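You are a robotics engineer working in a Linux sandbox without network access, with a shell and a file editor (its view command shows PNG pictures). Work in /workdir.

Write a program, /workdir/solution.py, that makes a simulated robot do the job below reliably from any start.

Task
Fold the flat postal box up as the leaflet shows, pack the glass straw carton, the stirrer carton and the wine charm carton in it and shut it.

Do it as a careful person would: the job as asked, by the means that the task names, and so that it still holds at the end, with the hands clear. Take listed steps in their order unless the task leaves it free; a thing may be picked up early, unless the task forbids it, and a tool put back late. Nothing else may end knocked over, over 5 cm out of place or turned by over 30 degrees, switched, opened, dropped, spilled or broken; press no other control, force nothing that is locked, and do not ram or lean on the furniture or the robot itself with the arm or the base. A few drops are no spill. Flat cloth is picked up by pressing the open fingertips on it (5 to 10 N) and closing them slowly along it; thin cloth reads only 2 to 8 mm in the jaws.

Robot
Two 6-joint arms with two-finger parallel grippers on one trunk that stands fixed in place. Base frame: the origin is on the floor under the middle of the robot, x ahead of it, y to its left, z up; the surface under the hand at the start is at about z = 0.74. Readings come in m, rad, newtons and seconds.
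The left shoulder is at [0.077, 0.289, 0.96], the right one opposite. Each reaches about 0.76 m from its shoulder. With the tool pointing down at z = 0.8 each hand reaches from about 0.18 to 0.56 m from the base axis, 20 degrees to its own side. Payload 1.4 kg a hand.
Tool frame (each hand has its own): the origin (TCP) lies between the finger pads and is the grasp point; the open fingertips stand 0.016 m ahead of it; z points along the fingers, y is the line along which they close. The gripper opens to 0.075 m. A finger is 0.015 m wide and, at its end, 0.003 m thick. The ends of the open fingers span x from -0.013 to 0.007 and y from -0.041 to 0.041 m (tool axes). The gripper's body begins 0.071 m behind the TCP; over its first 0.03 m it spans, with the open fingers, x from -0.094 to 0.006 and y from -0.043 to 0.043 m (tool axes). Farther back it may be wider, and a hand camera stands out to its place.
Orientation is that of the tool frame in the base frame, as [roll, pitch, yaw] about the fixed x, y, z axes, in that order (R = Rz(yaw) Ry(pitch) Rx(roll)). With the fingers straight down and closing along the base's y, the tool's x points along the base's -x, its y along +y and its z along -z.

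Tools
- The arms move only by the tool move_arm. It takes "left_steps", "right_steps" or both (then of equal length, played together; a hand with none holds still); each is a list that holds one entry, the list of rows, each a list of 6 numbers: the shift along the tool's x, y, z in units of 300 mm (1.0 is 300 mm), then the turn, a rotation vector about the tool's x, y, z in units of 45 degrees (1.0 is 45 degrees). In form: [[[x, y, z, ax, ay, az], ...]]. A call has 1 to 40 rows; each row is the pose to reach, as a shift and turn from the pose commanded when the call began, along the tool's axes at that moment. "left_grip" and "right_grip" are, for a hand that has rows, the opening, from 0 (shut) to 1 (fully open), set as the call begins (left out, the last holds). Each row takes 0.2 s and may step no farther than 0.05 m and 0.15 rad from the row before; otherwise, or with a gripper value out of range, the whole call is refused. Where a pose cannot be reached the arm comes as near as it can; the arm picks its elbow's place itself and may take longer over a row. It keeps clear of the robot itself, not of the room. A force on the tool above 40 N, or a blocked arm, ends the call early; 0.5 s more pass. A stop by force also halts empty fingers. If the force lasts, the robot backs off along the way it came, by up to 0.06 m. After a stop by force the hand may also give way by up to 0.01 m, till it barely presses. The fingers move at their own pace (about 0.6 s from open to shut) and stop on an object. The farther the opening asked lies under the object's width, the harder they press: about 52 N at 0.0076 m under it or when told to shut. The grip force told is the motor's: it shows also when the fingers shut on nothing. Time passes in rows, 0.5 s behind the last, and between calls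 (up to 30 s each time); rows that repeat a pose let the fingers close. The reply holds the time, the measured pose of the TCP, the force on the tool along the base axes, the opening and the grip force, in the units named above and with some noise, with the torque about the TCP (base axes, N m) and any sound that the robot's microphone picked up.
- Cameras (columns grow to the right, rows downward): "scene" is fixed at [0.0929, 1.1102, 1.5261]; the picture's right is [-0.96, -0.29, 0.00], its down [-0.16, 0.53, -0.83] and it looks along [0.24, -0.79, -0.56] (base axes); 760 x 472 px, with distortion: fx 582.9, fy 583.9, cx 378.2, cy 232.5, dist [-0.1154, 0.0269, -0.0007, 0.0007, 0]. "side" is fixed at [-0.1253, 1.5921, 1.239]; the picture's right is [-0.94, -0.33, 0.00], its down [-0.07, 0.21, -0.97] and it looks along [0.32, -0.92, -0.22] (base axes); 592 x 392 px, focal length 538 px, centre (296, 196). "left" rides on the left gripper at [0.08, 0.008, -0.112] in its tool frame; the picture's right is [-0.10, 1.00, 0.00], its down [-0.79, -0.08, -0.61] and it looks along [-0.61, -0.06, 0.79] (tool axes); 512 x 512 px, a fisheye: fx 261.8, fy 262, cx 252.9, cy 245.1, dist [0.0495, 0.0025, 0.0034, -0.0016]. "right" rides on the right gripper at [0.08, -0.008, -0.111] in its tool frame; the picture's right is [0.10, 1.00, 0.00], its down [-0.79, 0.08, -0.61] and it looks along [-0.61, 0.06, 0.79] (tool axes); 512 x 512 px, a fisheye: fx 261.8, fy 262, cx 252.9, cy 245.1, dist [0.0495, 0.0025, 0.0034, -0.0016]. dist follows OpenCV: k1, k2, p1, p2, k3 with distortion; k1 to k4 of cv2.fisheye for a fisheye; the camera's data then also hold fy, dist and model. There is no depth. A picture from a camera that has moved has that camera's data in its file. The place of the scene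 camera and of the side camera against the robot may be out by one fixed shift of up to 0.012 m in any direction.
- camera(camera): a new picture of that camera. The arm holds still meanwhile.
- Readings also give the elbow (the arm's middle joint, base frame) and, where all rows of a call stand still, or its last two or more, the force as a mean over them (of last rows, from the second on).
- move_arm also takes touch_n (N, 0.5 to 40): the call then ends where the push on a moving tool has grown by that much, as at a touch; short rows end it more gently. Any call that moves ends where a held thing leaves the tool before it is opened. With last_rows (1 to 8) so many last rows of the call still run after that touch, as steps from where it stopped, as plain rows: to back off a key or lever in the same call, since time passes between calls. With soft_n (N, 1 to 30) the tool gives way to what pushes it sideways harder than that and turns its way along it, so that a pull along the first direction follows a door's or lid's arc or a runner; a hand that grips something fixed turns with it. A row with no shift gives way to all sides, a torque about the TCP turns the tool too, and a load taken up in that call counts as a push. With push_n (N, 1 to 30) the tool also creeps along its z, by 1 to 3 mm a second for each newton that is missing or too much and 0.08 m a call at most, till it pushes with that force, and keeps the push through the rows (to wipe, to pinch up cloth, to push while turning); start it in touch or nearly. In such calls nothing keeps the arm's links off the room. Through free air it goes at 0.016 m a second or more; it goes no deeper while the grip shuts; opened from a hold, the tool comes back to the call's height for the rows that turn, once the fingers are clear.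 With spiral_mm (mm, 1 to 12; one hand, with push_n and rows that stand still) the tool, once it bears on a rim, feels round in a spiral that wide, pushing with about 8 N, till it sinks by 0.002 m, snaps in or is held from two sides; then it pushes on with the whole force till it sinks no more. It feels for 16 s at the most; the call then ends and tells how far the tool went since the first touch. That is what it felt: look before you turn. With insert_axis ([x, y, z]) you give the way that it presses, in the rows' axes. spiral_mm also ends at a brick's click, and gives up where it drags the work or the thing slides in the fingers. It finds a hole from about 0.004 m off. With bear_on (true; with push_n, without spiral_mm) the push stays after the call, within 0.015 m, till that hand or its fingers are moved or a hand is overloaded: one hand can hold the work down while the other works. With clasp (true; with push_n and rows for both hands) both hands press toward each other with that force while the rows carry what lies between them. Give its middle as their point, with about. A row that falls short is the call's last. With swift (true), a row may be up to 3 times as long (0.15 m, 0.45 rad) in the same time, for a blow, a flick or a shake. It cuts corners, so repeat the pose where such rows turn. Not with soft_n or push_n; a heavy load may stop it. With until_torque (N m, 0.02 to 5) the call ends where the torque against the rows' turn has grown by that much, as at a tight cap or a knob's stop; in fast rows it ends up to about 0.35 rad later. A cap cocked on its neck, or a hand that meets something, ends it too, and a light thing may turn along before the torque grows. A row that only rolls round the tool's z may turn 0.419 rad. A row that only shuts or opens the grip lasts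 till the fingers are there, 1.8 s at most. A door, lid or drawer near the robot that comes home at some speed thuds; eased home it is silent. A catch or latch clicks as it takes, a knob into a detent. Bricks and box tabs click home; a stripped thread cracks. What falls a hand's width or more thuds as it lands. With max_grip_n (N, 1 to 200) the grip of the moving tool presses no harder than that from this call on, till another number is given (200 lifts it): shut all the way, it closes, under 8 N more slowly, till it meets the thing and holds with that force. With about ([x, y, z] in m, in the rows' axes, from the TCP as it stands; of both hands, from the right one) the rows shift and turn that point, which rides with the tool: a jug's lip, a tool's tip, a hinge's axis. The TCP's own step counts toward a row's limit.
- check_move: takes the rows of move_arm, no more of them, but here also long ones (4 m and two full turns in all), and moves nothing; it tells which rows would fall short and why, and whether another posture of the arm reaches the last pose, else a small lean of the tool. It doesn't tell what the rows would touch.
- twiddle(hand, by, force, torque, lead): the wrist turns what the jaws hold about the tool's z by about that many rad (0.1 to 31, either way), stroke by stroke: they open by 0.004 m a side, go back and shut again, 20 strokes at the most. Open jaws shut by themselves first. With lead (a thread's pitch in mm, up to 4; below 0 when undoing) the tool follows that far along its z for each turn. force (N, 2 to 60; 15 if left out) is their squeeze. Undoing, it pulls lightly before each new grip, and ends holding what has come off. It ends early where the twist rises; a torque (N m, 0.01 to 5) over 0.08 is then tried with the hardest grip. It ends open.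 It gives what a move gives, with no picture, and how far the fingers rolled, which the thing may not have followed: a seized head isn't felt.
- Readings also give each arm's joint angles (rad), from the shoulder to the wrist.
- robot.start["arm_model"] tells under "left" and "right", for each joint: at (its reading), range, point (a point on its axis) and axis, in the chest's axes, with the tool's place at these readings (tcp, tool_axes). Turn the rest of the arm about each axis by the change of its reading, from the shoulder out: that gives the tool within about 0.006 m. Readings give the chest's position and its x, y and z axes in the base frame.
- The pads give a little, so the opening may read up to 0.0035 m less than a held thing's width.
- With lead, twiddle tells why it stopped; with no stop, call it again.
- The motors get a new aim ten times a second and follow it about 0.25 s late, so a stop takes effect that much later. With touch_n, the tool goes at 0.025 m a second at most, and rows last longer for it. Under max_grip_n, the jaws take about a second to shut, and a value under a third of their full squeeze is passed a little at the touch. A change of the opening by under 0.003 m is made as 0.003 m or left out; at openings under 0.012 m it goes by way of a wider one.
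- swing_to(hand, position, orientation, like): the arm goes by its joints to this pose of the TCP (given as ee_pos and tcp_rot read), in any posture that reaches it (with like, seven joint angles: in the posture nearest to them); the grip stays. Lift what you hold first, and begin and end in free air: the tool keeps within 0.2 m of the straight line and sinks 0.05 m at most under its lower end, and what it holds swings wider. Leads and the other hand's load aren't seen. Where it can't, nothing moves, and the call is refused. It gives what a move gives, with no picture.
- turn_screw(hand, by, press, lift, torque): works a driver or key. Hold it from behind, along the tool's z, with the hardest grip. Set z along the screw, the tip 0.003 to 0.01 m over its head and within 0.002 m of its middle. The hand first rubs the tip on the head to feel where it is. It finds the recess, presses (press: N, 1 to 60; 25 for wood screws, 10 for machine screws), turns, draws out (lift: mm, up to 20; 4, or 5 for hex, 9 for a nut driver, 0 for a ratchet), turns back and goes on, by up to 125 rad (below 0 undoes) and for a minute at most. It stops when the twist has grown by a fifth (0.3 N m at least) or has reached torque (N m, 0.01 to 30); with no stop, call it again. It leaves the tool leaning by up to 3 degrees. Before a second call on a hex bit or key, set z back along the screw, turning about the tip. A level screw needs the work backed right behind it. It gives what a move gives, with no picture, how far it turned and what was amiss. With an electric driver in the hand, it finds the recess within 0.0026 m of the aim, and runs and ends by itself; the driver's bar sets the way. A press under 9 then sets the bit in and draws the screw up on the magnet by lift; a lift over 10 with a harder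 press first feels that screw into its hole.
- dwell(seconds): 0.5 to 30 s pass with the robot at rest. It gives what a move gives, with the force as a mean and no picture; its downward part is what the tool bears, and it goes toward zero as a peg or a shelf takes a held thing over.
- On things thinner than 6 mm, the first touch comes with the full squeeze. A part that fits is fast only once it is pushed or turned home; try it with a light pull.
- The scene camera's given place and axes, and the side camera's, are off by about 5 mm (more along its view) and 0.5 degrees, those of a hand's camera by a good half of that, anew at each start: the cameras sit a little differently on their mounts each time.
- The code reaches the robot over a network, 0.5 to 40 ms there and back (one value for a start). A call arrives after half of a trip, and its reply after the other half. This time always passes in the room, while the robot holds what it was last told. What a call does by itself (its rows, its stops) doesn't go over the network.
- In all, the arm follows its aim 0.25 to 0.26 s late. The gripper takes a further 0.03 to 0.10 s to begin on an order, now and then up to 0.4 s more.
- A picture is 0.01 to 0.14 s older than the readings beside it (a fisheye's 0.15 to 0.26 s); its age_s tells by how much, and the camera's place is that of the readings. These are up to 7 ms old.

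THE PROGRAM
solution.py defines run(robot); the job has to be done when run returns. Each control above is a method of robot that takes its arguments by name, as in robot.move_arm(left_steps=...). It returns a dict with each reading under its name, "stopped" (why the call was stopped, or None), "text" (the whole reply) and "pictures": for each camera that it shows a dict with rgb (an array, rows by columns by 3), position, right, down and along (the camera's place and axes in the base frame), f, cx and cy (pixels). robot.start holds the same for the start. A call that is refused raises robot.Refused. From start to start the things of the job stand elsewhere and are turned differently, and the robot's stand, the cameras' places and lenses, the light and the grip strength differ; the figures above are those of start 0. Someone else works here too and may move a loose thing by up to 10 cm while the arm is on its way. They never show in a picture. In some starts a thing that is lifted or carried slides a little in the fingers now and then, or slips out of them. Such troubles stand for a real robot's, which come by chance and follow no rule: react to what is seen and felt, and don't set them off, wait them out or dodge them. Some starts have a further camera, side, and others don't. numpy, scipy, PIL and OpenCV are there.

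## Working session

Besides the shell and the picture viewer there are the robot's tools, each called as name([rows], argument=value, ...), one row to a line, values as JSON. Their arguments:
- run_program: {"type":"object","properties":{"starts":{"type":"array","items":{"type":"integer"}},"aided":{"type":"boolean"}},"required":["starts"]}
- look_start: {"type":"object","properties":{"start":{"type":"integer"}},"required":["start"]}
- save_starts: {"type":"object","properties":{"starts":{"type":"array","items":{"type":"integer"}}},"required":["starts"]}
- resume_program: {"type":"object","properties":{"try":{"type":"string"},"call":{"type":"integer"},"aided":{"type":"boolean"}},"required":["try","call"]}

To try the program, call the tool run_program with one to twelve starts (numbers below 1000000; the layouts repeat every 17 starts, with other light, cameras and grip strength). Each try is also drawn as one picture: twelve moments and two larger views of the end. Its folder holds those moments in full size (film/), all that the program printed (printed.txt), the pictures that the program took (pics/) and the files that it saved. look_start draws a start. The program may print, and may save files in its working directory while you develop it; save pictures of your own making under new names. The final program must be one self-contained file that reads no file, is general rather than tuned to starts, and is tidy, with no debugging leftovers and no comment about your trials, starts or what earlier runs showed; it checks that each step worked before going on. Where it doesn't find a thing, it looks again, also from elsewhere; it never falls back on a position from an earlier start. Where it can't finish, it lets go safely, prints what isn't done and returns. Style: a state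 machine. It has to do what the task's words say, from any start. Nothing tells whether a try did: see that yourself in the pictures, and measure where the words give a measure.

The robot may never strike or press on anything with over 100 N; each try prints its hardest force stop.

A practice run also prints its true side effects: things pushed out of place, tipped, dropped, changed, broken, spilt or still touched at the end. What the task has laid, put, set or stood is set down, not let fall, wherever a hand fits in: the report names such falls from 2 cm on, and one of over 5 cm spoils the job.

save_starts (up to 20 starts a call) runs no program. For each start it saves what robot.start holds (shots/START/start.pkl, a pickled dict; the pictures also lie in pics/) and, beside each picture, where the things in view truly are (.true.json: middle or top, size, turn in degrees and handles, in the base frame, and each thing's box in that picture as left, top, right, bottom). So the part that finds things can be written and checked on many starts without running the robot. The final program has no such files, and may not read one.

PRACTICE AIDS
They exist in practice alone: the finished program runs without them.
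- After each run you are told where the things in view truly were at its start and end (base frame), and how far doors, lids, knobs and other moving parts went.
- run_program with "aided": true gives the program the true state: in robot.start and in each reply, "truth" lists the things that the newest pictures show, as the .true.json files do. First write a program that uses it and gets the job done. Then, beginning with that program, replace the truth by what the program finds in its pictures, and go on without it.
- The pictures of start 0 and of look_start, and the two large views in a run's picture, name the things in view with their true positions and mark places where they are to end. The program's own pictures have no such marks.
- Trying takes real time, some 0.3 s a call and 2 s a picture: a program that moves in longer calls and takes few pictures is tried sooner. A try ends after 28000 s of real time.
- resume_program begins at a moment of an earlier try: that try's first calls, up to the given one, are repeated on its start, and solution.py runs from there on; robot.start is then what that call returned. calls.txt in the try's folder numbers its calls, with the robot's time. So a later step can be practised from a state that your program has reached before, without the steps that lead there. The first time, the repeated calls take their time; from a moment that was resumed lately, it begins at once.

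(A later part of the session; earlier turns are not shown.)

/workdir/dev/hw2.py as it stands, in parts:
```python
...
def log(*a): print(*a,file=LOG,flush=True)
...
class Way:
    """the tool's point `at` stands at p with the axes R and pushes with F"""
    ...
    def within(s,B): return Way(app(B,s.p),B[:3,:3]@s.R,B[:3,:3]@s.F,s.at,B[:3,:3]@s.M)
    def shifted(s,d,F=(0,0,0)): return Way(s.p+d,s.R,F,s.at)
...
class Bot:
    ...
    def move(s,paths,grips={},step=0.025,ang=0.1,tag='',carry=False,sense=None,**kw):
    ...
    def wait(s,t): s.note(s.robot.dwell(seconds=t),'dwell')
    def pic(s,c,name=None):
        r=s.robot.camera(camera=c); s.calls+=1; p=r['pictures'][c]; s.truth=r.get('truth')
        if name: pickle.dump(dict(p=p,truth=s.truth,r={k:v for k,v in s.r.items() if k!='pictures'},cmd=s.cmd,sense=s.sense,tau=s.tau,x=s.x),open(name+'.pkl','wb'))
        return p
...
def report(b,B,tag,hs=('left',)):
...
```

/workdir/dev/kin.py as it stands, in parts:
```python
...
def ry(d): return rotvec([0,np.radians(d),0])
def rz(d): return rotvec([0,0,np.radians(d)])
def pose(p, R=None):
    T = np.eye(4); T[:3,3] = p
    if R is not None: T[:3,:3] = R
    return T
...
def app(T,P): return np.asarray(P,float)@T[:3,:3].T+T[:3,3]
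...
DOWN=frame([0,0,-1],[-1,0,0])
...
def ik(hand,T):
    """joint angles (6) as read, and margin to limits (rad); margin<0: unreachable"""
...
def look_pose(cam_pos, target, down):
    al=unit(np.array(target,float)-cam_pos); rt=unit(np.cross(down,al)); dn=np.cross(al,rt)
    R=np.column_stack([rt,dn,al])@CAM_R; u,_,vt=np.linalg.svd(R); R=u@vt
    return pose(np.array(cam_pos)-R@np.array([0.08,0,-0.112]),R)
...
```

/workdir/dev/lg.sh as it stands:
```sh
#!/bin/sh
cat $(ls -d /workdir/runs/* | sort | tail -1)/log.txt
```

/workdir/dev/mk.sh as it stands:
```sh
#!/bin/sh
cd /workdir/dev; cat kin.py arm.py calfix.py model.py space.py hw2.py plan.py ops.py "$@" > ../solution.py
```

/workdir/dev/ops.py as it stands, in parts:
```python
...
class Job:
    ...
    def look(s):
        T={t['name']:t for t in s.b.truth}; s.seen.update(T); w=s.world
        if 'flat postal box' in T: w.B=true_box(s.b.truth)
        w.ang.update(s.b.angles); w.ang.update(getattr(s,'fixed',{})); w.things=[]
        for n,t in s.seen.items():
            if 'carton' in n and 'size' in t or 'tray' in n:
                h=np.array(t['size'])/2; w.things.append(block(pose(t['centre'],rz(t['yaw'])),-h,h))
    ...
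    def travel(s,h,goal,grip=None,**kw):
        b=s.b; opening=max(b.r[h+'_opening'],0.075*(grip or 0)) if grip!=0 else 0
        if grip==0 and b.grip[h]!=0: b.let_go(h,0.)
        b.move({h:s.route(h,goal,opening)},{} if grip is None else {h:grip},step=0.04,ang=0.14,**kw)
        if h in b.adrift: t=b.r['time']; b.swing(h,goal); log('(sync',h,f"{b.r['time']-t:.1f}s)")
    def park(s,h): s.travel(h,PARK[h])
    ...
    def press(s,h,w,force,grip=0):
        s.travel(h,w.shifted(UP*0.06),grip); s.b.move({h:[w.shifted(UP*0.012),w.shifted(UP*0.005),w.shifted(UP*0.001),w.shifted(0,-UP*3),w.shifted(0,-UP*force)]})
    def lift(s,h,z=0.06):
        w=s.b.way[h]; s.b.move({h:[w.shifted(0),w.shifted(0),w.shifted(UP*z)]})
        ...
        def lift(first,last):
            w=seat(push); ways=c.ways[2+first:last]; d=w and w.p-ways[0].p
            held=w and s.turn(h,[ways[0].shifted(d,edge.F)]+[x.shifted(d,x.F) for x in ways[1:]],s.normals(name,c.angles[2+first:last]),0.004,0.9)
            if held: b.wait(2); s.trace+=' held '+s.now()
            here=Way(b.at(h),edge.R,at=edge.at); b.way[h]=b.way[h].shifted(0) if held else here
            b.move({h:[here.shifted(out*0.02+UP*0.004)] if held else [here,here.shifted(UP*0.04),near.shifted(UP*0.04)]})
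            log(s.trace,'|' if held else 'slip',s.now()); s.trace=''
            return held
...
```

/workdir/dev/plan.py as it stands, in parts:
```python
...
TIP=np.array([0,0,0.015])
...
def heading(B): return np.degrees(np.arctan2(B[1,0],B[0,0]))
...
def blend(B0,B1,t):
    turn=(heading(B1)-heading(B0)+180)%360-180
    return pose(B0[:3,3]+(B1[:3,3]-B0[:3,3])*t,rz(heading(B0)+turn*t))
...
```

View /workdir/v/a.png

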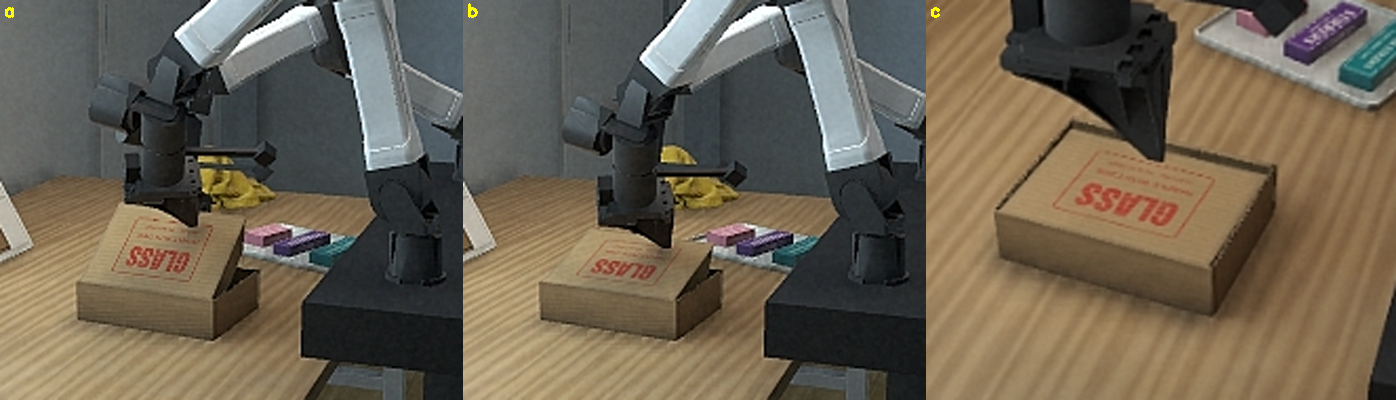

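```bash
cd /workdir/dev; cat cam.py fit.py cal6.py cal4.py util.py; ls ../runs/010_*; tail -30 ../runs/010_start0/solution.py
```

```text
import numpy as np, cv2
class Cam:
    def __init__(s,p):
        s.rgb=p.get('rgb'); s.pos=np.array(p['position'],float)
        R=np.array([p['right'],p['down'],p['along']],float); u,_,vt=np.linalg.svd(R); s.R=u@vt
        s.f=np.array([p['f'],p.get('fy',p['f'])]); s.c=np.array([p['cx'],p['cy']])
        s.model=p.get('model','pinhole'); s.dist=np.array(p.get('dist',[0]*5),float)
    def project(s,P):
        X=(np.asarray(P,float)-s.pos)@s.R.T
        k=s.dist
        if s.model=='fisheye':
            r=np.hypot(X[...,0],X[...,1])+1e-12; t=np.arctan2(r,X[...,2]); t2=t*t
            xy=X[...,:2]*(t*(1+t2*(k[0]+t2*(k[1]+t2*(k[2]+t2*k[3]))))/r)[...,None]
        else:
            z=np.maximum(X[...,2],1e-3); x=np.clip(X[...,0]/z,-1.5,1.5); y=np.clip(X[...,1]/z,-1.5,1.5); r2=x*x+y*y
            g=1+r2*(k[0]+r2*(k[1]+r2*k[4]))
            xy=np.stack([x*g+2*k[2]*x*y+k[3]*(r2+2*x*x),y*g+k[2]*(r2+2*y*y)+2*k[3]*x*y],-1)
        return xy*s.f+s.c
    def rays(s,uv):
        uv=np.asarray(uv,float); xy=(uv-s.c)/s.f; k=s.dist
        if s.model=='fisheye':
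            td=np.linalg.norm(xy,axis=-1)+1e-12; t=td.copy()
            for _ in range(10):
                t2=t*t; t=td/(1+t2*(k[0]+t2*(k[1]+t2*(k[2]+t2*k[3]))))
            d=np.concatenate([xy*(np.sin(t)/td)[...,None],np.cos(t)[...,None]],-1)
        else:
            x0,y0=xy[...,0],xy[...,1]; x,y=x0,y0
            for _ in range(10):
                r2=x*x+y*y; g=1+r2*(k[0]+r2*(k[1]+r2*k[4]))
                x,y=(x0-2*k[2]*x*y-k[3]*(r2+2*x*x))/g,(y0-k[2]*(r2+2*y*y)-2*k[3]*x*y)/g
            d=np.stack([x,y,np.ones_like(x)],-1); d/=np.linalg.norm(d,axis=-1,keepdims=True)
        return d@s.R
    def on_plane(s,uv,z):
        d=s.rays(uv); return s.pos+d*((z-s.pos[2])/d[...,2])[...,None]
from scipy.ndimage import gaussian_filter1d
# ---- straight pieces of the flat blank that show in a picture
def flat_lines():
    half=[(-0.188,0),(-0.188,0.040),(-0.191,0.042),(-0.191,0.072),(-0.188,0.074),(-0.188,0.0975),(-0.1363,0.0985),None,
          (-0.132,0.1035),(-0.132,0.1425),(-0.112,0.1535),(-0.0732,0.1535),(-0.0732,0.1548),(0.0732,0.1548),(0.0732,0.1535),(0.112,0.1535),(0.132,0.1425),(0.132,0.108),None,
          (0.143,0.112),(0.156,0.125),(0.171,0.135),(0.187,0.142),(0.249,0.142),(0.266,0.097),None,(0.273,0.090),(0.318,0.078),(0.318,0)]
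    L=[(a,b,0) for a,b in zip(half,half[1:]) if a and b and np.hypot(a[0]-b[0],a[1]-b[1])>0.01]
    L+=[((u,0),(u,v),1) for u,v in ((-0.0766,0.034),(0.0766,0.098),(0.1297,0.095),(0.273,0.088),(-0.133,0.096))]
    L+=[((-0.07,0.1015),(0.07,0.1015),1),((0.138,0.097),(0.264,0.097),1),((-0.0732,0.106),(-0.0732,0.15),1),((0.0732,0.106),(0.0732,0.15),1)]
    L+=[((b[0],-b[1]),(a[0],-a[1]),k) for a,b,k in L]
    A=[];Bb=[];K=[]
    for a,b,k in L:
        a,b=np.array(a),np.array(b); n=max(1,int(round(np.linalg.norm(b-a)/0.016)))
        for i in range(n): A.append(a+(b-a)*(i+0.1)/n); Bb.append(a+(b-a)*(i+0.9)/n); K.append(k)
    return np.array(A),np.array(Bb),np.array(K)
FA,FB,FK=flat_lines()
def features(rgb):
    im=rgb.astype(np.float32)+3; L=np.log(im); lum=np.log(im.mean(2))
    s=cv2.GaussianBlur(L,(0,0),1.0); rg=s[...,0]-s[...,1]; gb=s[...,1]-s[...,2]
    ok=((s[...,0]-s[...,2]>0.25)&(rg>0.06)&(rg<0.5)&(gb<0.75)&(s.mean(2)>np.log(45))).astype(np.uint8)
    ok=cv2.morphologyEx(ok,cv2.MORPH_CLOSE,np.ones((5,5),np.uint8)); ok=cv2.erode(ok,np.ones((5,5),np.uint8))
    return np.dstack([lum,L[...,0]-L[...,1],L[...,1]-L[...,2],ok.astype(np.float32)])
def profiles(feat,pa,pb,R,step=0.5):
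    t=pb-pa; n=np.stack([t[:,1],-t[:,0]],-1); n/=np.linalg.norm(n,axis=1,keepdims=True)+1e-9
    off=np.arange(-R,R+1e-6,step); s=np.linspace(0,1,7)
    uv=(pa[:,None,None]+t[:,None,None]*s[None,:,None,None]+n[:,None,None]*off[None,None,:,None]).astype(np.float32)
    uv=uv.reshape(-1,len(off),2)
    p=cv2.remap(feat,uv[...,0],uv[...,1],cv2.INTER_LINEAR).reshape(len(pa),7,len(off),4)
    return p.mean(1),n,off
def flat_response(cam,feat,B,R):
    out=np.stack([-(FB-FA)[:,1],(FB-FA)[:,0]],-1); out/=np.linalg.norm(out,axis=1,keepdims=True)
    c=app(inv(B),cam.pos); facing=((c[:2]-FA)*out).sum(1)>0
    w=np.where((FK==0)&facing,CARD/2,CARD)
    a,b=np.c_[FA,w],np.c_[FB,w]; mid=(a+b)/2
    pa,pb=cam.project(app(B,a)),cam.project(app(B,b))
    p,n,off=profiles(feat,pa,pb,R)
    px=((cam.project(app(B,mid+np.c_[out,0*w]*0.001))-cam.project(app(B,mid)))*n).sum(1)
    ok=p[...,3]>0.99
    step=gaussian_filter1d(p[...,1],2.4,axis=1,order=1)*2.4*2.5*np.sign(px)[:,None]
    r=np.tanh(step/0.05)
    for lo,hi,s in ((0,0.6,2.4),(0.6,1.1,3.6),(1.1,2,6),(2,99,10)):
        m=(FK==1)&(np.abs(px)>=lo)&(np.abs(px)<hi)
        if m.any(): r[m]=np.tanh(gaussian_filter1d(p[m,:,0],s,axis=1,order=2,truncate=5)*s*s/0.04)
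    return mid,n,off,np.where(ok,r,0),ok,px
def moved(B,d,about):
    R=rotvec(d[3:6]); return pose(about+d[:3]-R@about,R)@B
def climb(J,off,resp,sigma,rng,rounds=5,n=500):
    """the change of the parameters under which the pieces, moved by J, meet the most response"""
    idx=np.arange(len(J)); mean=np.zeros(len(sigma)); Lc=np.diag(sigma); st=off[1]-off[0]
    for k in range(rounds):
        d=mean+rng.standard_normal((n,len(sigma)))@Lc.T; d[0]=mean
        spread=np.sqrt(np.median(((J@Lc)**2).sum(1))); blur=max(0.5,0.22*spread)
        r=gaussian_filter1d(np.maximum(resp,0)**2,blur/st,axis=1,mode='constant')*np.sqrt(1+(blur/1.5)**2)
        i=np.clip(np.rint((d@J.T-off[0])/st).astype(int),0,len(off)-1)
        sc=r[idx,i].sum(1)-0.5*((d/sigma)**2).sum(1)
        top=d[np.argsort(-sc)[:n//16]]; mean=top[:n//40].mean(0)
        Lc=np.linalg.cholesky(0.8*np.cov(top.T)+0.08*Lc@Lc.T)
    return mean
def peaks(off,resp,centre,win):
    g=resp*np.exp(-0.5*((off[None]-centre[:,None])/win)**2); i=np.clip(g.argmax(1),1,len(off)-2); k=np.arange(len(i))
    for _ in range(4): i=np.clip(i+np.argmax(np.stack([resp[k,i-1],resp[k,i]+1e-9,resp[k,i+1]]),0)-1,1,len(off)-2)
    a,b,c=resp[k,i-1],resp[k,i],resp[k,i+1]
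    return off[i]+np.clip(0.5*(a-c)/np.minimum(a-2*b+c,-1e-6),-1,1)*(off[1]-off[0]),b
def fit_flat(cam,B,sigma,about,seed=0):
    feat=features(cam.rgb); rng=np.random.default_rng(seed); sigma=np.array(sigma); B0=B
    def lin(B,R):
        mid,n,off,resp,ok,px=flat_response(cam,feat,B,R); p0=cam.project(app(B,mid))
        J=np.stack([((cam.project(app(moved(B,e*1e-4,about),mid))-p0)*n).sum(1)/1e-4 for e in np.eye(6)],1)
        return J,off,resp,ok,px
    for R,sc in ((45,1),(20,0.35),(10,0.12)):
        J,off,resp,ok,px=lin(B,R); m=ok.any(1)
        B=moved(B,climb(J[m],off,resp[m],sigma*sc,rng),about)
    for win in (3,2,1.5,1.5):
        J,off,resp,ok,px=lin(B,16); e,s=peaks(off,resp,np.zeros(len(J)),win); seen=ok[:,len(off)//2]
        d=np.zeros(6)
        for _ in range(4):
            w=seen*np.clip(s,0,1)**2/(1+((e-J@d)/0.8)**2)**2/0.5**2
            H=J.T@(J*w[:,None])+np.diag(1/sigma**2); d=np.linalg.solve(H,J.T@(w*e))
        B=moved(B,d,about)
    good=seen&(s>0.25)&(np.abs(e-J@d)<1.5)
    return B,H,good.sum(),seen.sum(),np.where(good,(e-J@d)/px,np.nan)
from cal3 import *
exec(open('arm.py').read())
def calib(O):
    x=ARM_MEAN.copy()
    for it in range(5):
        A=[np.diag(1/ARM_SIGMA)];Y=[(ARM_MEAN-x)/ARM_SIGMA];RR=[]
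        for o in O:
            c=np.array(o['cam']['position']); q=bent(o['h'],o['q'],np.tanh(o['lag']/0.003))
            def f(x):
                E=real_pose(o['h'],x,q)@small(x[12:])@inv(o['Tt']); return np.r_[app(E,c)-c,logrot(E[:3,:3])]
            r=f(x); J=np.stack([(f(x+e*1e-5)-r)/1e-5 for e in np.eye(18)],1)
            W=np.linalg.cholesky(np.linalg.inv(np.linalg.inv(o['H'])*4+np.diag([0.0004**2]*3+[0.0005**2]*3))).T
            A.append(W@J);Y.append(-W@r); RR.append(r[:3]+np.cross(r[3:],o['Tm'][:3,3]-c))
        x=x+np.linalg.lstsq(np.vstack(A),np.concatenate(Y),rcond=None)[0]
    return x,np.array(RR)
def tips(rgb,guess):
    g=np.log(rgb.astype(np.float32).mean(2)+3); out=[]
    for u,v in guess:
        w=cv2.getRectSubPix(g,(41,41),(float(round(u)),float(round(v)+8))); w=cv2.resize(np.exp(w),None,fx=5,fy=5,interpolation=cv2.INTER_CUBIC)
        lo,hi=np.percentile(w,5),np.percentile(w[:80],50)
        if hi<2*lo: return None
        n,lab=cv2.connectedComponents(np.uint8(w<(lo+hi)/2)); k=np.bincount(lab[-1][lab[-1]>0],minlength=1).argmax()
        ys,xs=np.nonzero(lab==k)
        if k==0 or ys.min()==0: return None
        top=np.sort(ys)[:150].mean(); m=np.abs(ys-top-8)<8
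        out.append([(xs[m].mean()-102)/5+round(u),(top-102)/5+round(v)+8])
    return np.array(out)
CAL={}
for run in ('010_start0','010_start13','010_start9'):
    for h in SIDE:
        O=[o for o in out if o['run']==run and o['h']==h and o['g']>70 and o['i']<26]
        x,RR=calib(O); CAL[run[9:],h]=x
        uv=[]
        for o in O:
            p=load(run,f"{h}{o['i']:02d}")['p']; cam=Cam(p); t=tips(p['rgb'],cam.project(app(o['Tm'],[[0.006,-0.039,0.016],[0.006,0.039,0.016]])))
            if t is not None: uv.append(t)
        m=np.median(uv,0); M=small(x[12:])@inv(o['Tm']); d=cam.rays(m)@M[:3,:3].T; c=app(M,cam.pos); P=c+d*((0.016-c[2])/d[:,2])[:,None]
        print(run,h,RR.std(0)*1e3,'mount',x[12:]*1e3,len(uv),np.median(np.abs(uv-m),0).ravel(),'tips',P[:,:2].ravel()*1e3)
open('calfix.py','w').write('CAL='+repr({k:np.round(v,5).tolist() for k,v in CAL.items()})+'\n')
from cal3 import *
def chain(h,q,E):
    """E: (7,6) small transforms before each joint / at the tool, in base axes at zero pose"""
    s=SIDE[h]
    T=pose([0.06,0.3*s,0.96])@small(E[0])@pose([0,0,0],rotvec([0,0,-s*q[0]]))
    T=T@pose([0.02,0,0])@small(E[1])@pose([0,0,0],rotvec([0,q[1],0]))
    T=T@pose([0,0,0.264])@small(E[2])@pose([0,0,0],rotvec([0,q[2]-np.pi/2,0]))
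    T=T@pose([0.245,0,0.06])@small(E[3])@pose([0,0,0],rotvec([0,q[3],0]))
    T=T@pose([0.074,0,0])@small(E[4])@pose([0,0,0],rotvec([0,0,s*(q[4]-np.pi/2)]))
    T=T@small(E[5])@pose([0,0,0],rotvec([-s*q[5],0,0])@R0)
    return T@pose([0.044,0,0.1663])@small(E[6])
def design(o):
    h,q=o['h'],o['q']; c=np.array(o['cam']['position']); T0=o['Tm']; cols=[]
    Tz=chain(h,q,np.zeros((7,6)))
    def d(T): D=T@inv(Tz); return np.r_[app(D,c)-c,logrot(D[:3,:3])]/1e-5
    Jq=np.stack([d(chain(h,q+e*1e-5,np.zeros((7,6)))) for e in np.eye(6)],1)
    Jg=np.stack([d(chain(h,q,e.reshape(7,6)*1e-5)) for e in np.eye(42)],1)
    D=o['Tt']@inv(T0); y=np.r_[app(D,c)-c,logrot(D[:3,:3])]
    return Jq,Jg,y
for o in out: o['Jq'],o['Jg'],o['y']=design(o)
groups=[[o for o in out if o['run']==run and o['h']==h and o['g']>70 and o['i']<26] for run in ('010_start0','010_start13','010_start9') for h in SIDE]
def A_of(o): return np.hstack([o['Jq'],o['Jg'],o['Jq']*np.tanh(o['lag']/0.003),o['Jq']*o['G']])
names=['dq','base t','base r','link t','link r','tool t','tool r','lash','grav','noise t','noise r']
def prior(s):
    e=np.zeros((7,6)); e[0]=[s[1]]*3+[s[2]]*3; e[1:6]=[s[3]]*3+[s[4]]*3; e[6]=[s[5]]*3+[s[6]]*3
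    return np.r_[[s[0]]*6,e.ravel(),[s[7]]*6,[s[8]]*6]
def nll(ls,ret=False):
    s=np.exp(ls); P=prior(s); tot=0; X=[]
    for O in groups:
        W=[np.linalg.cholesky(np.linalg.inv(np.linalg.inv(o['H'])*4+np.diag([s[9]**2]*3+[s[10]**2]*3))).T for o in O]
        A=np.vstack([w@o['A'] for w,o in zip(W,O)])*P; y=np.concatenate([w@o['y'] for w,o in zip(W,O)])
        M=A.T@A+np.eye(len(P)); x=np.linalg.solve(M,A.T@y); r=y-A@x
        tot+=0.5*(r@r+x@x)+0.5*np.linalg.slogdet(M)[1]-sum(np.log(np.diag(w)).sum() for w in W); X.append(x*P)
    return X if ret else tot
for o in out: o['A']=A_of(o)
from scipy.optimize import minimize
s0=np.log([0.03,0.005,0.005,0.002,0.005,0.003,0.005,0.002,0.002,0.0005,0.001])
if __name__=='__main__':
  for it in range(2):
    r=minimize(nll,s0,method='L-BFGS-B',bounds=[(-11,0)]*11); s0=r.x; print(r.fun,dict(zip(names,np.round(np.exp(r.x)*1e3,2))))
    X=nll(r.x,True)
    for g,(O,x) in enumerate(zip(groups,X)):
        R=[]
        for o in O:
            e=o['y']-o['A']@x; c=np.array(o['cam']['position']); R.append(np.r_[e[:3]+np.cross(e[3:],o['Tm'][:3,3]-c),e[3:]])
        R=np.array(R); groups[g]=[o for o,e in zip(O,R) if np.linalg.norm(e[:3])<0.004]
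        if it: print(len(O),'rms',R.std(0)*1e3,'\n  dq',np.degrees(x[:6]),'base',x[6:12]*1e3,'tool',x[42:48]*1e3,'\n  lash',x[48:54]*1e3,'grav',x[54:]*1e3); print(np.round(x[12:42].reshape(5,6)*1e3,0).astype(int).tolist())
import pickle,json,glob
import numpy as np,cv2
from kin import *
from cam import *
exec(open('/workdir/dev/model.py').read())
np.set_printoptions(precision=3,suppress=True,linewidth=170)
def start(s):
    d=pickle.load(open(f'/workdir/shots/{s}/start.pkl','rb')); T={}
    for f in glob.glob(f'/workdir/shots/{s}/pics/*.true.json'):
        for t in json.load(open(f))['things']: T[t['name']]=t
    return d,T
def box_of(T):
    b=T['flat postal box']; P=[];Q=[]
    ref={'left side':(0,0.1015),'right side':(0,-0.1015),'front wall':(-0.0766,0),'back wall':(0.0766,0),'wall top':(-0.1296,0),'lid':(0.1297,0),'left front ear':(-0.0732,0.1288),'right front ear':(-0.0732,-0.1288),'left back ear':(0.0732,0.1288),'right back ear':(0.0732,-0.1288),'inner wall':(-0.1363,0)}
    for n,p in ref.items():
        t=T.get('flat postal box '+n)
        if t and abs(t['pivot'][2]-0.7415)<0.0012: P.append(p);Q.append(t['pivot'][:2])
    P.append((0,0));Q.append(b['centre'][:2]); P=np.array(P)@[1,1j];Q=np.array(Q)@[1,1j]
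    r=((Q-Q.mean())*np.conj(P-P.mean())).sum(); a=np.angle(r) if len(P)>2 else np.radians(b['yaw']+90); c=Q.mean()-np.exp(1j*a)*P.mean()
    return pose([c.real,c.imag,0.74],rz(np.degrees(a)))
exec(open('/workdir/dev/fit.py').read())
def load(run,n): 
    return pickle.load(open(glob.glob(f'/workdir/runs/{run}*/{n}.pkl')[0],'rb'))
def draw(cam,B,ang={},im=None,col=(0,255,0)):
    im=cam.rgb[...,::-1].copy() if im is None else im
    for n,T in panel_poses(ang).items():
        P=np.array(PANELS[n][3]); P=np.concatenate([np.linspace(a,b,6) for a,b in zip(P,np.roll(P,-1,0))])
        uv=cam.project(app(B@T,np.c_[P,np.full(len(P),CARD/2)])); cv2.polylines(im,[np.int32(np.clip(uv,-2000,2000)*16)],True,col,1,cv2.LINE_AA,4)
    return im
../runs/010_start0:
calls.txt
film
film.png
left00.pkl
left01.pkl
left02.pkl
left03.pkl
left04.pkl
left05.pkl
left06.pkl
left07.pkl
left08.pkl
left09.pkl
left10.pkl
left11.pkl
left12.pkl
left13.pkl
left14.pkl
left15.pkl
left16.pkl
left17.pkl
left18.pkl
left19.pkl
left20.pkl
left21.pkl
left22.pkl
left23.pkl
left24.pkl
left25.pkl
left26.pkl
left27.pkl
left28.pkl
left29.pkl
left30.pkl
left31.pkl
log.txt
pics
printed.txt
rec.pkl
right00.pkl
right01.pkl
right02.pkl
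right03.pkl
right04.pkl
right05.pkl
right06.pkl
right07.pkl
right08.pkl
right09.pkl
right10.pkl
right11.pkl
right12.pkl
right13.pkl
right14.pkl
right15.pkl
right16.pkl
right17.pkl
right18.pkl
right19.pkl
right20.pkl
right21.pkl
right22.pkl
right23.pkl
right24.pkl
right25.pkl
right26.pkl
right27.pkl
right28.pkl
right29.pkl
right30.pkl
right31.pkl
scene.pkl
solution.py

../runs/010_start13:
calls.txt
film
film.png
left00.pkl
left01.pkl
left02.pkl
left03.pkl
left04.pkl
left05.pkl
left06.pkl
left07.pkl
left08.pkl
left09.pkl
left10.pkl
left11.pkl
left12.pkl
left13.pkl
left14.pkl
left15.pkl
left16.pkl
left17.pkl
left18.pkl
left19.pkl
left20.pkl
left21.pkl
left22.pkl
left23.pkl
left24.pkl
left25.pkl
left26.pkl
left27.pkl
left28.pkl
left29.pkl
left30.pkl
left31.pkl
log.txt
pics
printed.txt
rec.pkl
right00.pkl
right01.pkl
right02.pkl
right03.pkl
right04.pkl
right05.pkl
right06.pkl
right07.pkl
right08.pkl
right09.pkl
right10.pkl
right11.pkl
right12.pkl
right13.pkl
right14.pkl
right15.pkl
right16.pkl
right17.pkl
right18.pkl
right19.pkl
right20.pkl
right21.pkl
right22.pkl
right23.pkl
right24.pkl
right25.pkl
right26.pkl
right27.pkl
right28.pkl
right29.pkl
right30.pkl
right31.pkl
scene.pkl
solution.py

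../runs/010_start9:
calls.txt
film
film.png
left00.pkl
left01.pkl
left02.pkl
left03.pkl
left04.pkl
left05.pkl
left06.pkl
left07.pkl
left08.pkl
left09.pkl
left10.pkl
left11.pkl
left12.pkl
left13.pkl
left14.pkl
left15.pkl
left16.pkl
left17.pkl
left18.pkl
left19.pkl
left20.pkl
left21.pkl
left22.pkl
left23.pkl
left24.pkl
left25.pkl
left26.pkl
left27.pkl
left28.pkl
left29.pkl
left30.pkl
left31.pkl
log.txt
pics
printed.txt
right00.pkl
right01.pkl
right02.pkl
right03.pkl
right04.pkl
right05.pkl
right06.pkl
right07.pkl
right08.pkl
right09.pkl
right10.pkl
right11.pkl
right12.pkl
right13.pkl
right14.pkl
right15.pkl
right16.pkl
right17.pkl
right18.pkl
right19.pkl
right20.pkl
right21.pkl
right22.pkl
right23.pkl
right24.pkl
right25.pkl
scene.pkl
solution.py
    log(o)
KP=np.array([80,80,80,40,11,10.])
def loaded(h,T,F,tip=TIP):
    """command under which the tool, standing at T, pushes with F at tip"""
    q,_=ik(h,T); F=np.asarray(F,float)
    tau=jac(h,q).T@np.r_[F,np.cross(T[:3,:3]@tip,F)]
    return links(h,q+tau/KP)[4]
def run(robot):
    b=Bot(robot); B=true_box(robot.start['truth']); rng=np.random.default_rng(1); c=B[:3,3]
    b.pic('scene','scene')
    for h in ('left','right'):
        if h=='right': b.swing('left',pose([0.33,0.45,0.97],DOWN))
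        else: b.swing('right',pose([0.33,-0.35,0.97],DOWN))
        n=0
        while n<26:
            p=c+rng.uniform(-1,1,3)*[0.14,0.18,0.05]+[0,-0.03 if h=='right' else 0,0.14]
            R=rx(rng.uniform(-50,50))@ry(rng.uniform(-45,15))@rz(rng.uniform(-120,120))@DOWN
            T=pose(p,R); cam=app(T,[0.08,0,-0.112]); look=R@unit([-0.25,0,0.97])
            if ik(h,T)[1]<0.15 or cam[0]<0.2 or unit(c-cam)@look<0.85 or cam[2]<0.87: continue
            try: b.swing(h,T)
            except robot.Refused: continue
            b.note(robot.dwell(seconds=0.5)); b.pic(h,f'{h}{n:02d}'); n+=1
        # under load
        R=rz(50 if h=='right' else 0)@DOWN
        if h=='right': R=rx(25)@R
        T=tip_pose(B,[0.03,-0.03,0.003],R); b.swing(h,pose(T[:3,3]+[0,0,0.06],T[:3,:3])); b.go({h:pose(T[:3,3]+[0,0,0.01],T[:3,:3])},{h:0})
        for k,F in enumerate([(0,0,-5),(0,0,-20),(0,4,-20),(0,-4,-20),(4,0,-20),(-4,0,-20)]):
            b.go({h:loaded(h,T,F)},step=0.01); b.pic(h,f'{h}{n:02d}'); n+=1; report(b,B,str(F),[h])
        b.go({h:pose(T[:3,3]+[0,0,0.08],T[:3,:3])},{h:1})
    b.save()
```

View /workdir/v/all0.png

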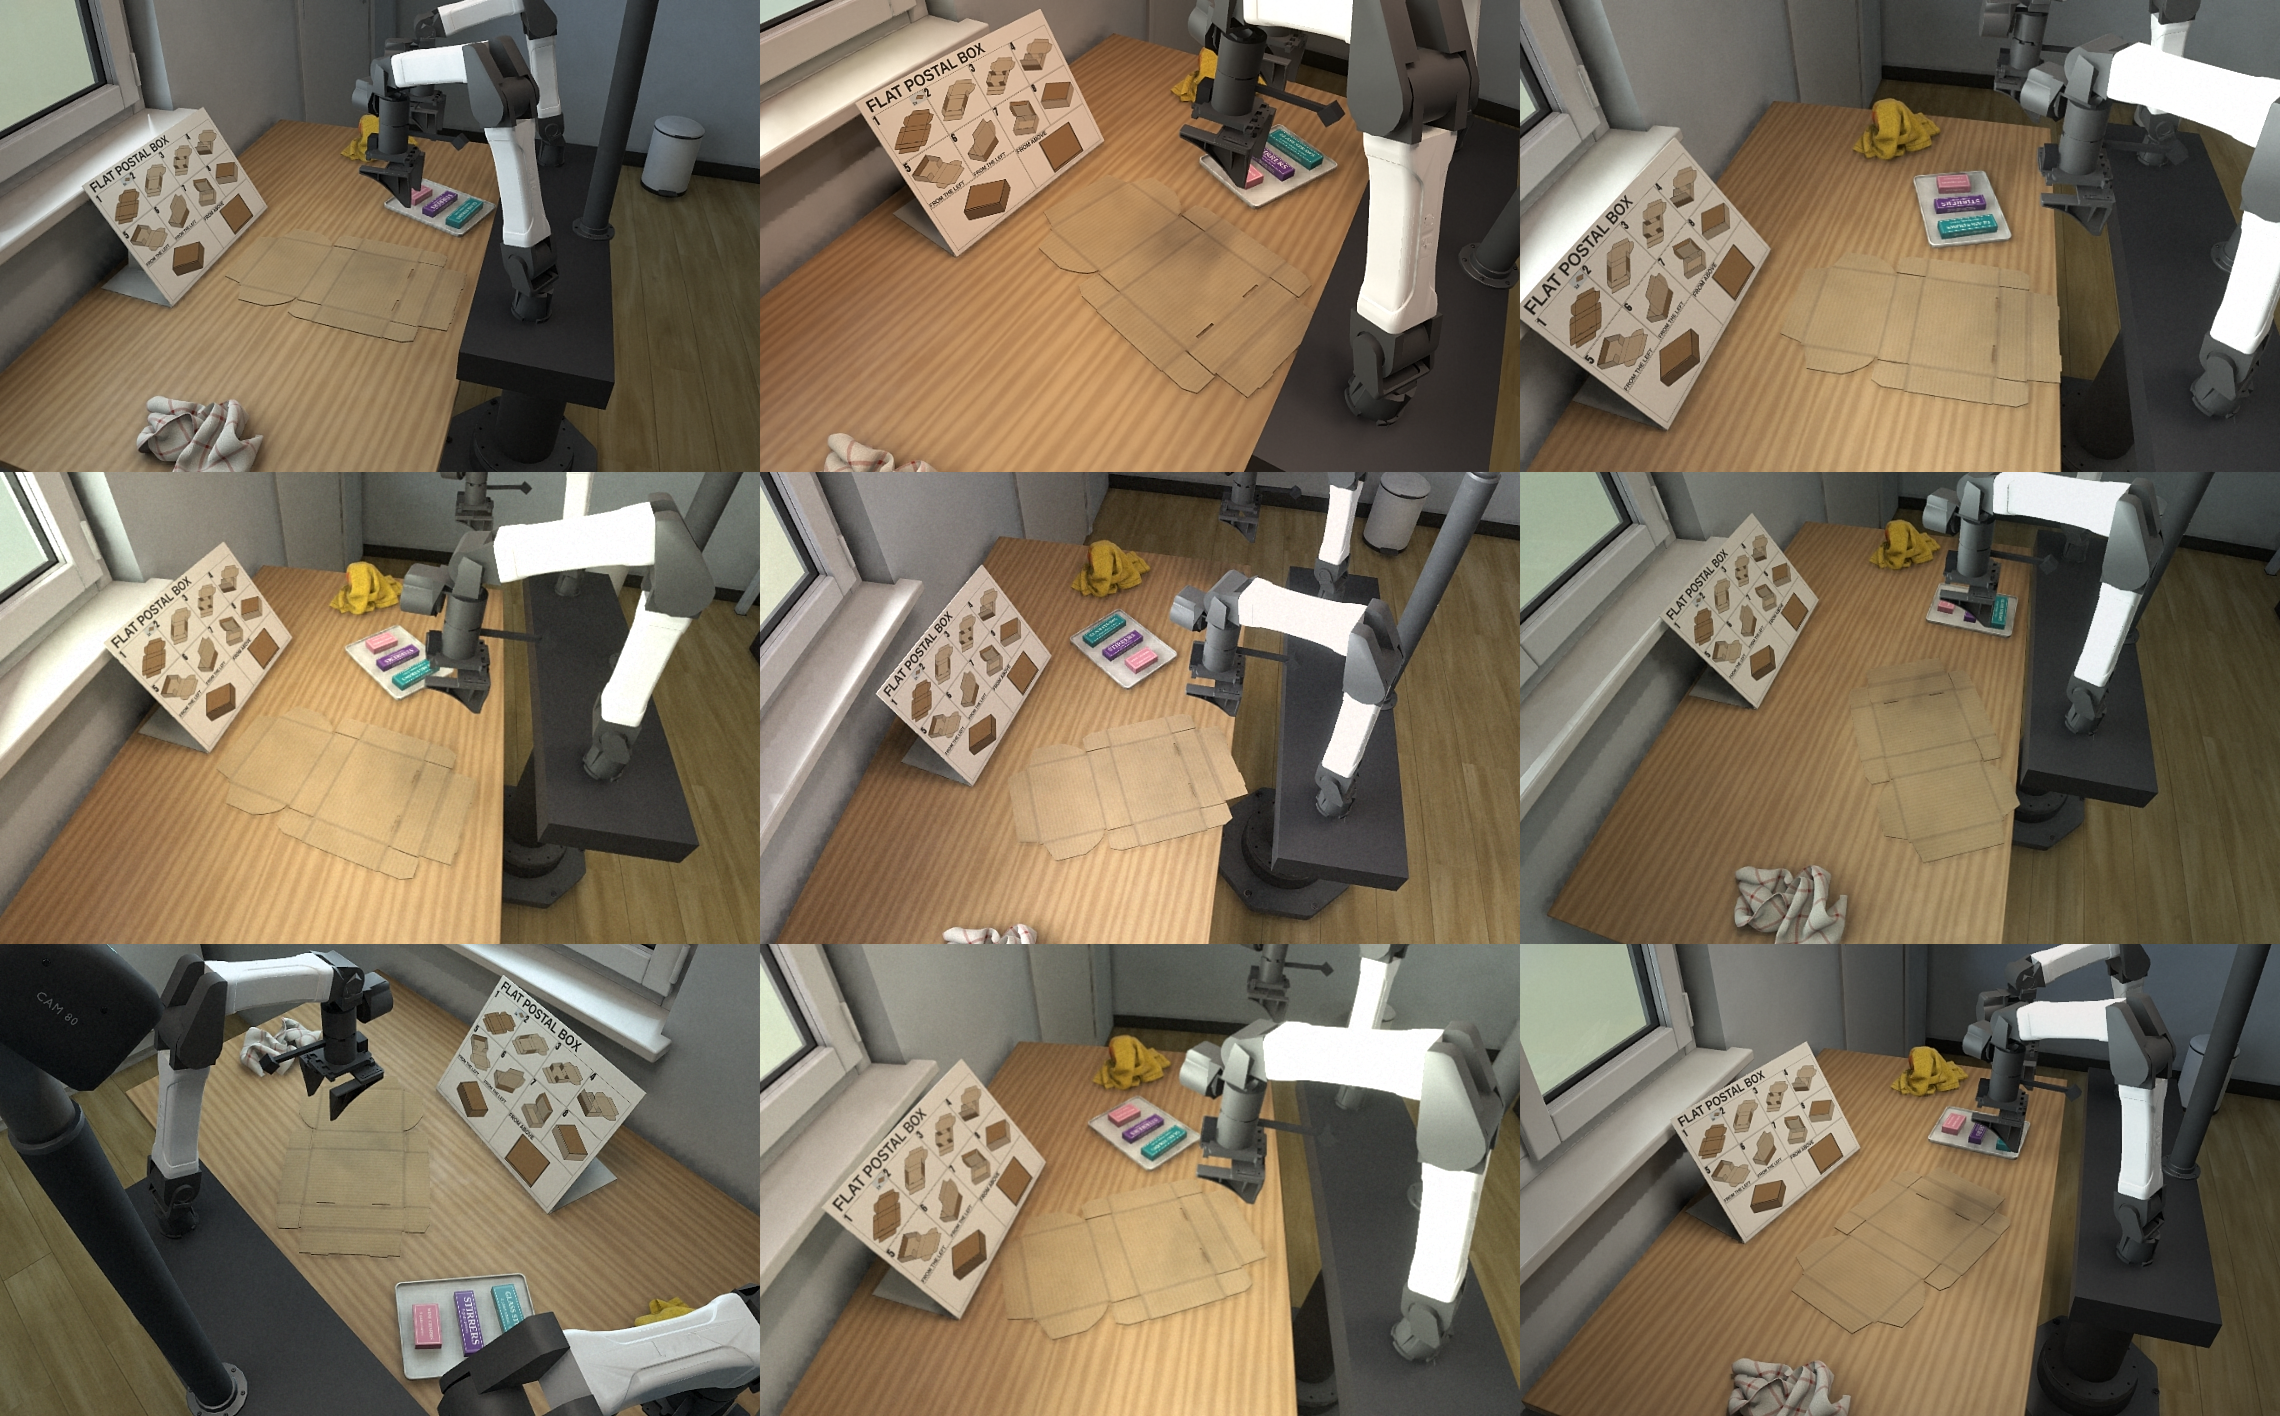

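```bash
cd /workdir/dev; cat > e1.py <<'E'
SHOW=('L','R')
def experiment(b):
    j=Job(b); j.look(); w=j.world; h='left'; j.park('right'); j.park('left')
    for N,tilt,grip,d,turn in ((4,0,1,(0.0,0.06),0),(9,0,1,(0,-0.06),0),(9,0,1,(0,0),25),(5,25,1,(0.02,0.0),-25),(9,0,0,(0,0.05),0),(5,-20,1,(0,0.03),20)):
        j.look(); B=w.B; G=pose(B[:3,3]+[*d,0],rz(heading(B)+turn)); c=Way([0.0,0,0.002],rz(-heading(B))@ry(-tilt)@DOWN)
        j.press(h,c.within(B),N,grip); b.move({h:[c.within(blend(B,G,t)).shifted(0,-UP*N) for t in np.linspace(0,1,6)]},step=0.012,ang=0.06); report(b,G,f'drag {N} {tilt} {grip} {d} {turn}'); j.lift(h)
E
./mk.sh e1.py
```

```text
(no output)
```

run_program(starts=[0], aided=true)

```text
start 0: the program ran to its end; ended at 60 s after 29 calls; force stops 0; side effects: none; picture: runs/081_start0/film.png
truly, at the start (base frame, m): flat postal box middle [0.393, 0.166, 0.741], turned -92.0 degrees; glass straw carton middle [0.25, -0.158, 0.753], turned 71.0 degrees; flat postal box inside top [0.395, 0.166, 0.743], turned -92.0 degrees; stirrer carton middle [0.319, -0.185, 0.753], turned 68.0 degrees; wine charm carton middle [0.387, -0.213, 0.754], turned 65.0 degrees; white order tray middle [0.319, -0.185, 0.746], turned 68.0 degrees; flat postal box front wall middle [0.29, 0.169, 0.741], turned to -0.0 degrees (shut 90.0, open 0.0); flat postal box wall top middle [0.26, 0.17, 0.741], turned to -0.0 degrees (shut 90.0, open 0.0); flat postal box right front ear middle [0.287, 0.041, 0.741], turned to -0.0 degrees (shut 90.0, open 0.0); flat postal box inner wall middle [0.231, 0.171, 0.741], turned to 0.0 degrees (shut 90.0, open 0.0); flat postal box right side middle [0.39, 0.038, 0.741], turned to 0.0 degrees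 (shut 90.0, open 0.0); flat postal box left front ear middle [0.295, 0.297, 0.741], turned to -0.0 degrees (shut 90.0, open 0.0); flat postal box back wall middle [0.497, 0.162, 0.741], turned to -0.0 degrees (shut 90.0, open 0.0); flat postal box left side middle [0.397, 0.294, 0.741], turned to 0.0 degrees (shut 90.0, open 0.0); flat postal box right back ear middle [0.492, 0.035, 0.741], turned to 0.0 degrees (shut 90.0, open 0.0); flat postal box left back ear middle [0.5, 0.29, 0.741], turned to 0.0 degrees (shut 90.0, open 0.0)
truly, at the end (base frame, m): flat postal box middle [0.392, 0.202, 0.741], turned -94.0 degrees; glass straw carton middle [0.25, -0.158, 0.753], turned 71.0 degrees; flat postal box inside top [0.394, 0.202, 0.743], turned -94.0 degrees; stirrer carton middle [0.319, -0.185, 0.753], turned 68.0 degrees; wine charm carton middle [0.387, -0.213, 0.754], turned 65.0 degrees; flat postal box back wall middle [0.495, 0.196, 0.741], turned to 0.0 degrees (shut 90.0, open 0.0); flat postal box left side middle [0.4, 0.33, 0.742], turned to 0.2 degrees (shut 90.0, open 0.0); flat postal box front wall middle [0.289, 0.209, 0.742], turned to 0.0 degrees (shut 90.0, open 0.0); flat postal box wall top middle [0.259, 0.21, 0.742], turned to 0.0 degrees (shut 90.0, open 0.0); flat postal box right side middle [0.384, 0.074, 0.742], turned to 0.2 degrees (shut 90.0, open 0.0); flat postal box left back ear middle [0.502, 0.323, 0.742], turned to 0.2 degrees (shut 90.0, open 0.0); flat postal box left front ear middle [0.298, 0.336, 0.742], turned to 0.0 degrees (shut 90.0, open 0.0); flat postal box right back ear middle [0.486, 0.068, 0.742], turned to 0.2 degrees (shut 90.0, open 0.0); flat postal box inner wall middle [0.23, 0.212, 0.742], turned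 to 0.0 degrees (shut 90.0, open 0.0); flat postal box right front ear middle [0.282, 0.081, 0.742], turned to 0.0 degrees (shut 90.0, open 0.0); flat postal box lid middle [0.593, 0.189, 0.741], turned to -0.0 degrees (shut 90.0, open 0.0)
truly, parts that move: flat postal box front wall turns from 90 (shut) to 0 (open) degrees: -0 at the start, -0 to 0.1 on the way, 0 at the end; flat postal box wall top turns from 90 (shut) to 0 (open) degrees: -0 at the start, -0 to -0 on the way, 0 at the end; flat postal box right front ear turns from 90 (shut) to 0 (open) degrees: -0 at the start, -0 to -0 on the way, 0 at the end; flat postal box inner wall turns from 90 (shut) to 0 (open) degrees: 0 at the start, 0 to 0 on the way, 0 at the end; flat postal box right side turns from 90 (shut) to 0 (open) degrees: 0 at the start, 0 to 0.2 on the way, 0.2 at the end; flat postal box left front ear turns from 90 (shut) to 0 (open) degrees: -0 at the start, -0 to -0 on the way, 0 at the end; flat postal box back wall turns from 90 (shut) to 0 (open) degrees: -0 at the start, -0 to -0 on the way, 0 at the end; flat postal box left side turns from 90 (shut) to 0 (open) degrees: 0 at the start, 0 to 0.2 on the way, 0.2 at the end
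```

```bash
cd /workdir/dev; ./lg.sh | cut -c1-600
```

```text
(sync right 0.7s)
(sync left 0.7s)
drag 4 0 1 (0.0, 0.06) 0 t=14 | l (2 -8 3) e(2 -8 1) F(0 1 -5) g75 | box -0 -33 1 -2 0 
drag 9 0 1 (0, -0.06) 0 t=21 | l (-4 18 4) e(-4 18 2) F(0 -3 -12) g75 | box -4 32 1 2 0 
drag 9 0 1 (0, 0) 25 t=29 | l (-10 1 2) e(-10 1 -0) F(1 0 -8) g75 | box -0 0 1 -25 0 
drag 5 25 1 (0.02, 0.0) -25 t=38 | l (-23 -9 4) e(-23 -9 2) F(6 1 -15) g74 | box -16 -7 1 25 0 
drag 9 0 0 (0, 0.05) 0 t=48 | l (3 -20 2) e(3 -20 -0) F(0 4 -7) g0 | box 2 -31 1 -0 0 
drag 5 -20 1 (0, 0.03) 20 t=58 | l (4 -10 5) e(4 -10 3) F(0 2 -5) g75 | box -10 -15 1 -20 0 
calls 29
```

```bash
cd /workdir/dev; cat > e1.py <<'E'
START='0'; RESUME=(79,605); SHOW=('lb','B','D','P')
def experiment(b):
    j=Job(b); j.look(); w=j.world; w.ang['rf']=90; c=w.B[:3,3]
    for i,(h,p,t,d) in enumerate([('left',(0.25,0.3,1.03),(0,0.07,0),(0,0,-1)),('left',(0.36,0.2,1.02),(0.02,0.03,0),(-1,0,0)),('right',(0.33,-0.03,1.0),(0,0.02,0.02),(0,0,-1)),('right',(0.27,0.05,1.08),(0,0.05,0.02),(0,0,-1))]):
        T=look_pose(np.array(p),c+t,np.array(d,float)); log(i,ik(h,T)[1])
        if h=='right': j.park('left')
        j.travel(h,Way(app(T,TIP),T[:3,:3]),1); b.wait(0.5); b.pic(h,f'p{i}')
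E
./mk.sh e1.py
```

```text
(no output)
```

resume_program(try="079_start0", call=605, aided=true)

```text
start 0: the program ran to its end; ended at 1221 s after 3 calls; force stops 0; side effects: none; picture: runs/082_start0/film.png
truly, at the start (base frame, m): flat postal box middle [0.393, 0.166, 0.741], turned -92.0 degrees; glass straw carton middle [0.25, -0.158, 0.753], turned 71.0 degrees; flat postal box inside top [0.395, 0.166, 0.743], turned -92.0 degrees; stirrer carton middle [0.319, -0.185, 0.753], turned 68.0 degrees; wine charm carton middle [0.387, -0.213, 0.754], turned 65.0 degrees; white order tray middle [0.319, -0.185, 0.746], turned 68.0 degrees; flat postal box front wall middle [0.29, 0.169, 0.741], turned to -0.0 degrees (shut 90.0, open 0.0); flat postal box wall top middle [0.26, 0.17, 0.741], turned to -0.0 degrees (shut 90.0, open 0.0); flat postal box right front ear middle [0.287, 0.041, 0.741], turned to -0.0 degrees (shut 90.0, open 0.0); flat postal box inner wall middle [0.231, 0.171, 0.741], turned to 0.0 degrees (shut 90.0, open 0.0); flat postal box right side middle [0.39, 0.038, 0.741], turned to 0.0 degrees (shut 90.0, open 0.0); flat postal box left front ear middle [0.295, 0.297, 0.741], turned to -0.0 degrees (shut 90.0, open 0.0); flat postal box back wall middle [0.497, 0.162, 0.741], turned to -0.0 degrees (shut 90.0, open 0.0); flat postal box left side middle [0.397, 0.294, 0.741], turned to 0.0 degrees (shut 90.0, open 0.0); flat postal box right back ear middle [0.492, 0.035, 0.741], turned to 0.0 degrees (shut 90.0, open 0.0); flat postal box left back ear middle [0.5, 0.29, 0.741], turned to 0.0 degrees (shut 90.0, open 0.0)
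truly, at the end (base frame, m): flat postal box middle [0.411, 0.192, 0.741], turned -5.0 degrees; glass straw carton middle [0.25, -0.158, 0.753], turned 71.0 degrees; flat postal box inside top [0.411, 0.193, 0.743], turned -5.0 degrees; stirrer carton middle [0.319, -0.185, 0.753], turned 68.0 degrees; wine charm carton middle [0.387, -0.213, 0.754], turned 65.0 degrees; flat postal box left lid wing middle [0.335, 0.378, 0.821], turned to 100.2 degrees (shut 90.0, open 0.0); flat postal box left back ear middle [0.347, 0.27, 0.768], turned to 92.1 degrees (shut 90.0, open 0.0); flat postal box lid flap middle [0.434, 0.431, 0.858], turned to 79.3 degrees (shut 90.0, open 0.0); white order tray middle [0.319, -0.185, 0.746], turned 68.0 degrees; flat postal box left side middle [0.31, 0.201, 0.768], turned to 90.4 degrees (shut 90.0, open 0.0); flat postal box lid middle [0.429, 0.376, 0.802], turned to -0.1 degrees (shut 90.0, open 0.0); flat postal box wall top middle [0.404, 0.118, 0.795], turned to 79.9 degrees (shut 90.0, open 0.0); flat postal box back wall middle [0.421, 0.291, 0.755], turned to 29.3 degrees (shut 90.0, open 0.0); flat postal box right lid wing middle [0.522, 0.36, 0.821], turned to 99.4 degrees (shut 90.0, open 0.0); flat postal box right back ear middle [0.49, 0.255, 0.768], turned to 95.4 degrees (shut 90.0, open 0.0); flat postal box inner wall middle [0.405, 0.122, 0.77], turned to 99.2 degrees (shut 90.0, open 0.0)
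truly, parts that move: flat postal box front wall turns from 90 (shut) to 0 (open) degrees: -0 at the start, -0 to -0 on the way, -0 at the end; flat postal box wall top turns from 90 (shut) to 0 (open) degrees: -0 at the start, -0 to 79.9 on the way, 79.9 at the end; flat postal box right front ear turns from 90 (shut) to 0 (open) degrees: -0 at the start, -0 to -0 on the way, -0 at the end; flat postal box inner wall turns from 90 (shut) to 0 (open) degrees: 0 at the start, 0 to 99.2 on the way, 99.2 at the end; flat postal box right side turns from 90 (shut) to 0 (open) degrees: 0 at the start, 0 to 0 on the way, 0 at the end; flat postal box left front ear turns from 90 (shut) to 0 (open) degrees: -0 at the start, -0 to 89.6 on the way, 89.6 at the end; flat postal box back wall turns from 90 (shut) to 0 (open) degrees: -0 at the start, -0 to 29.3 on the way, 29.3 at the end; flat postal box left side turns from 90 (shut) to 0 (open) degrees: 0 at the start, 0 to 90.4 on the way, 90.4 at the end
```

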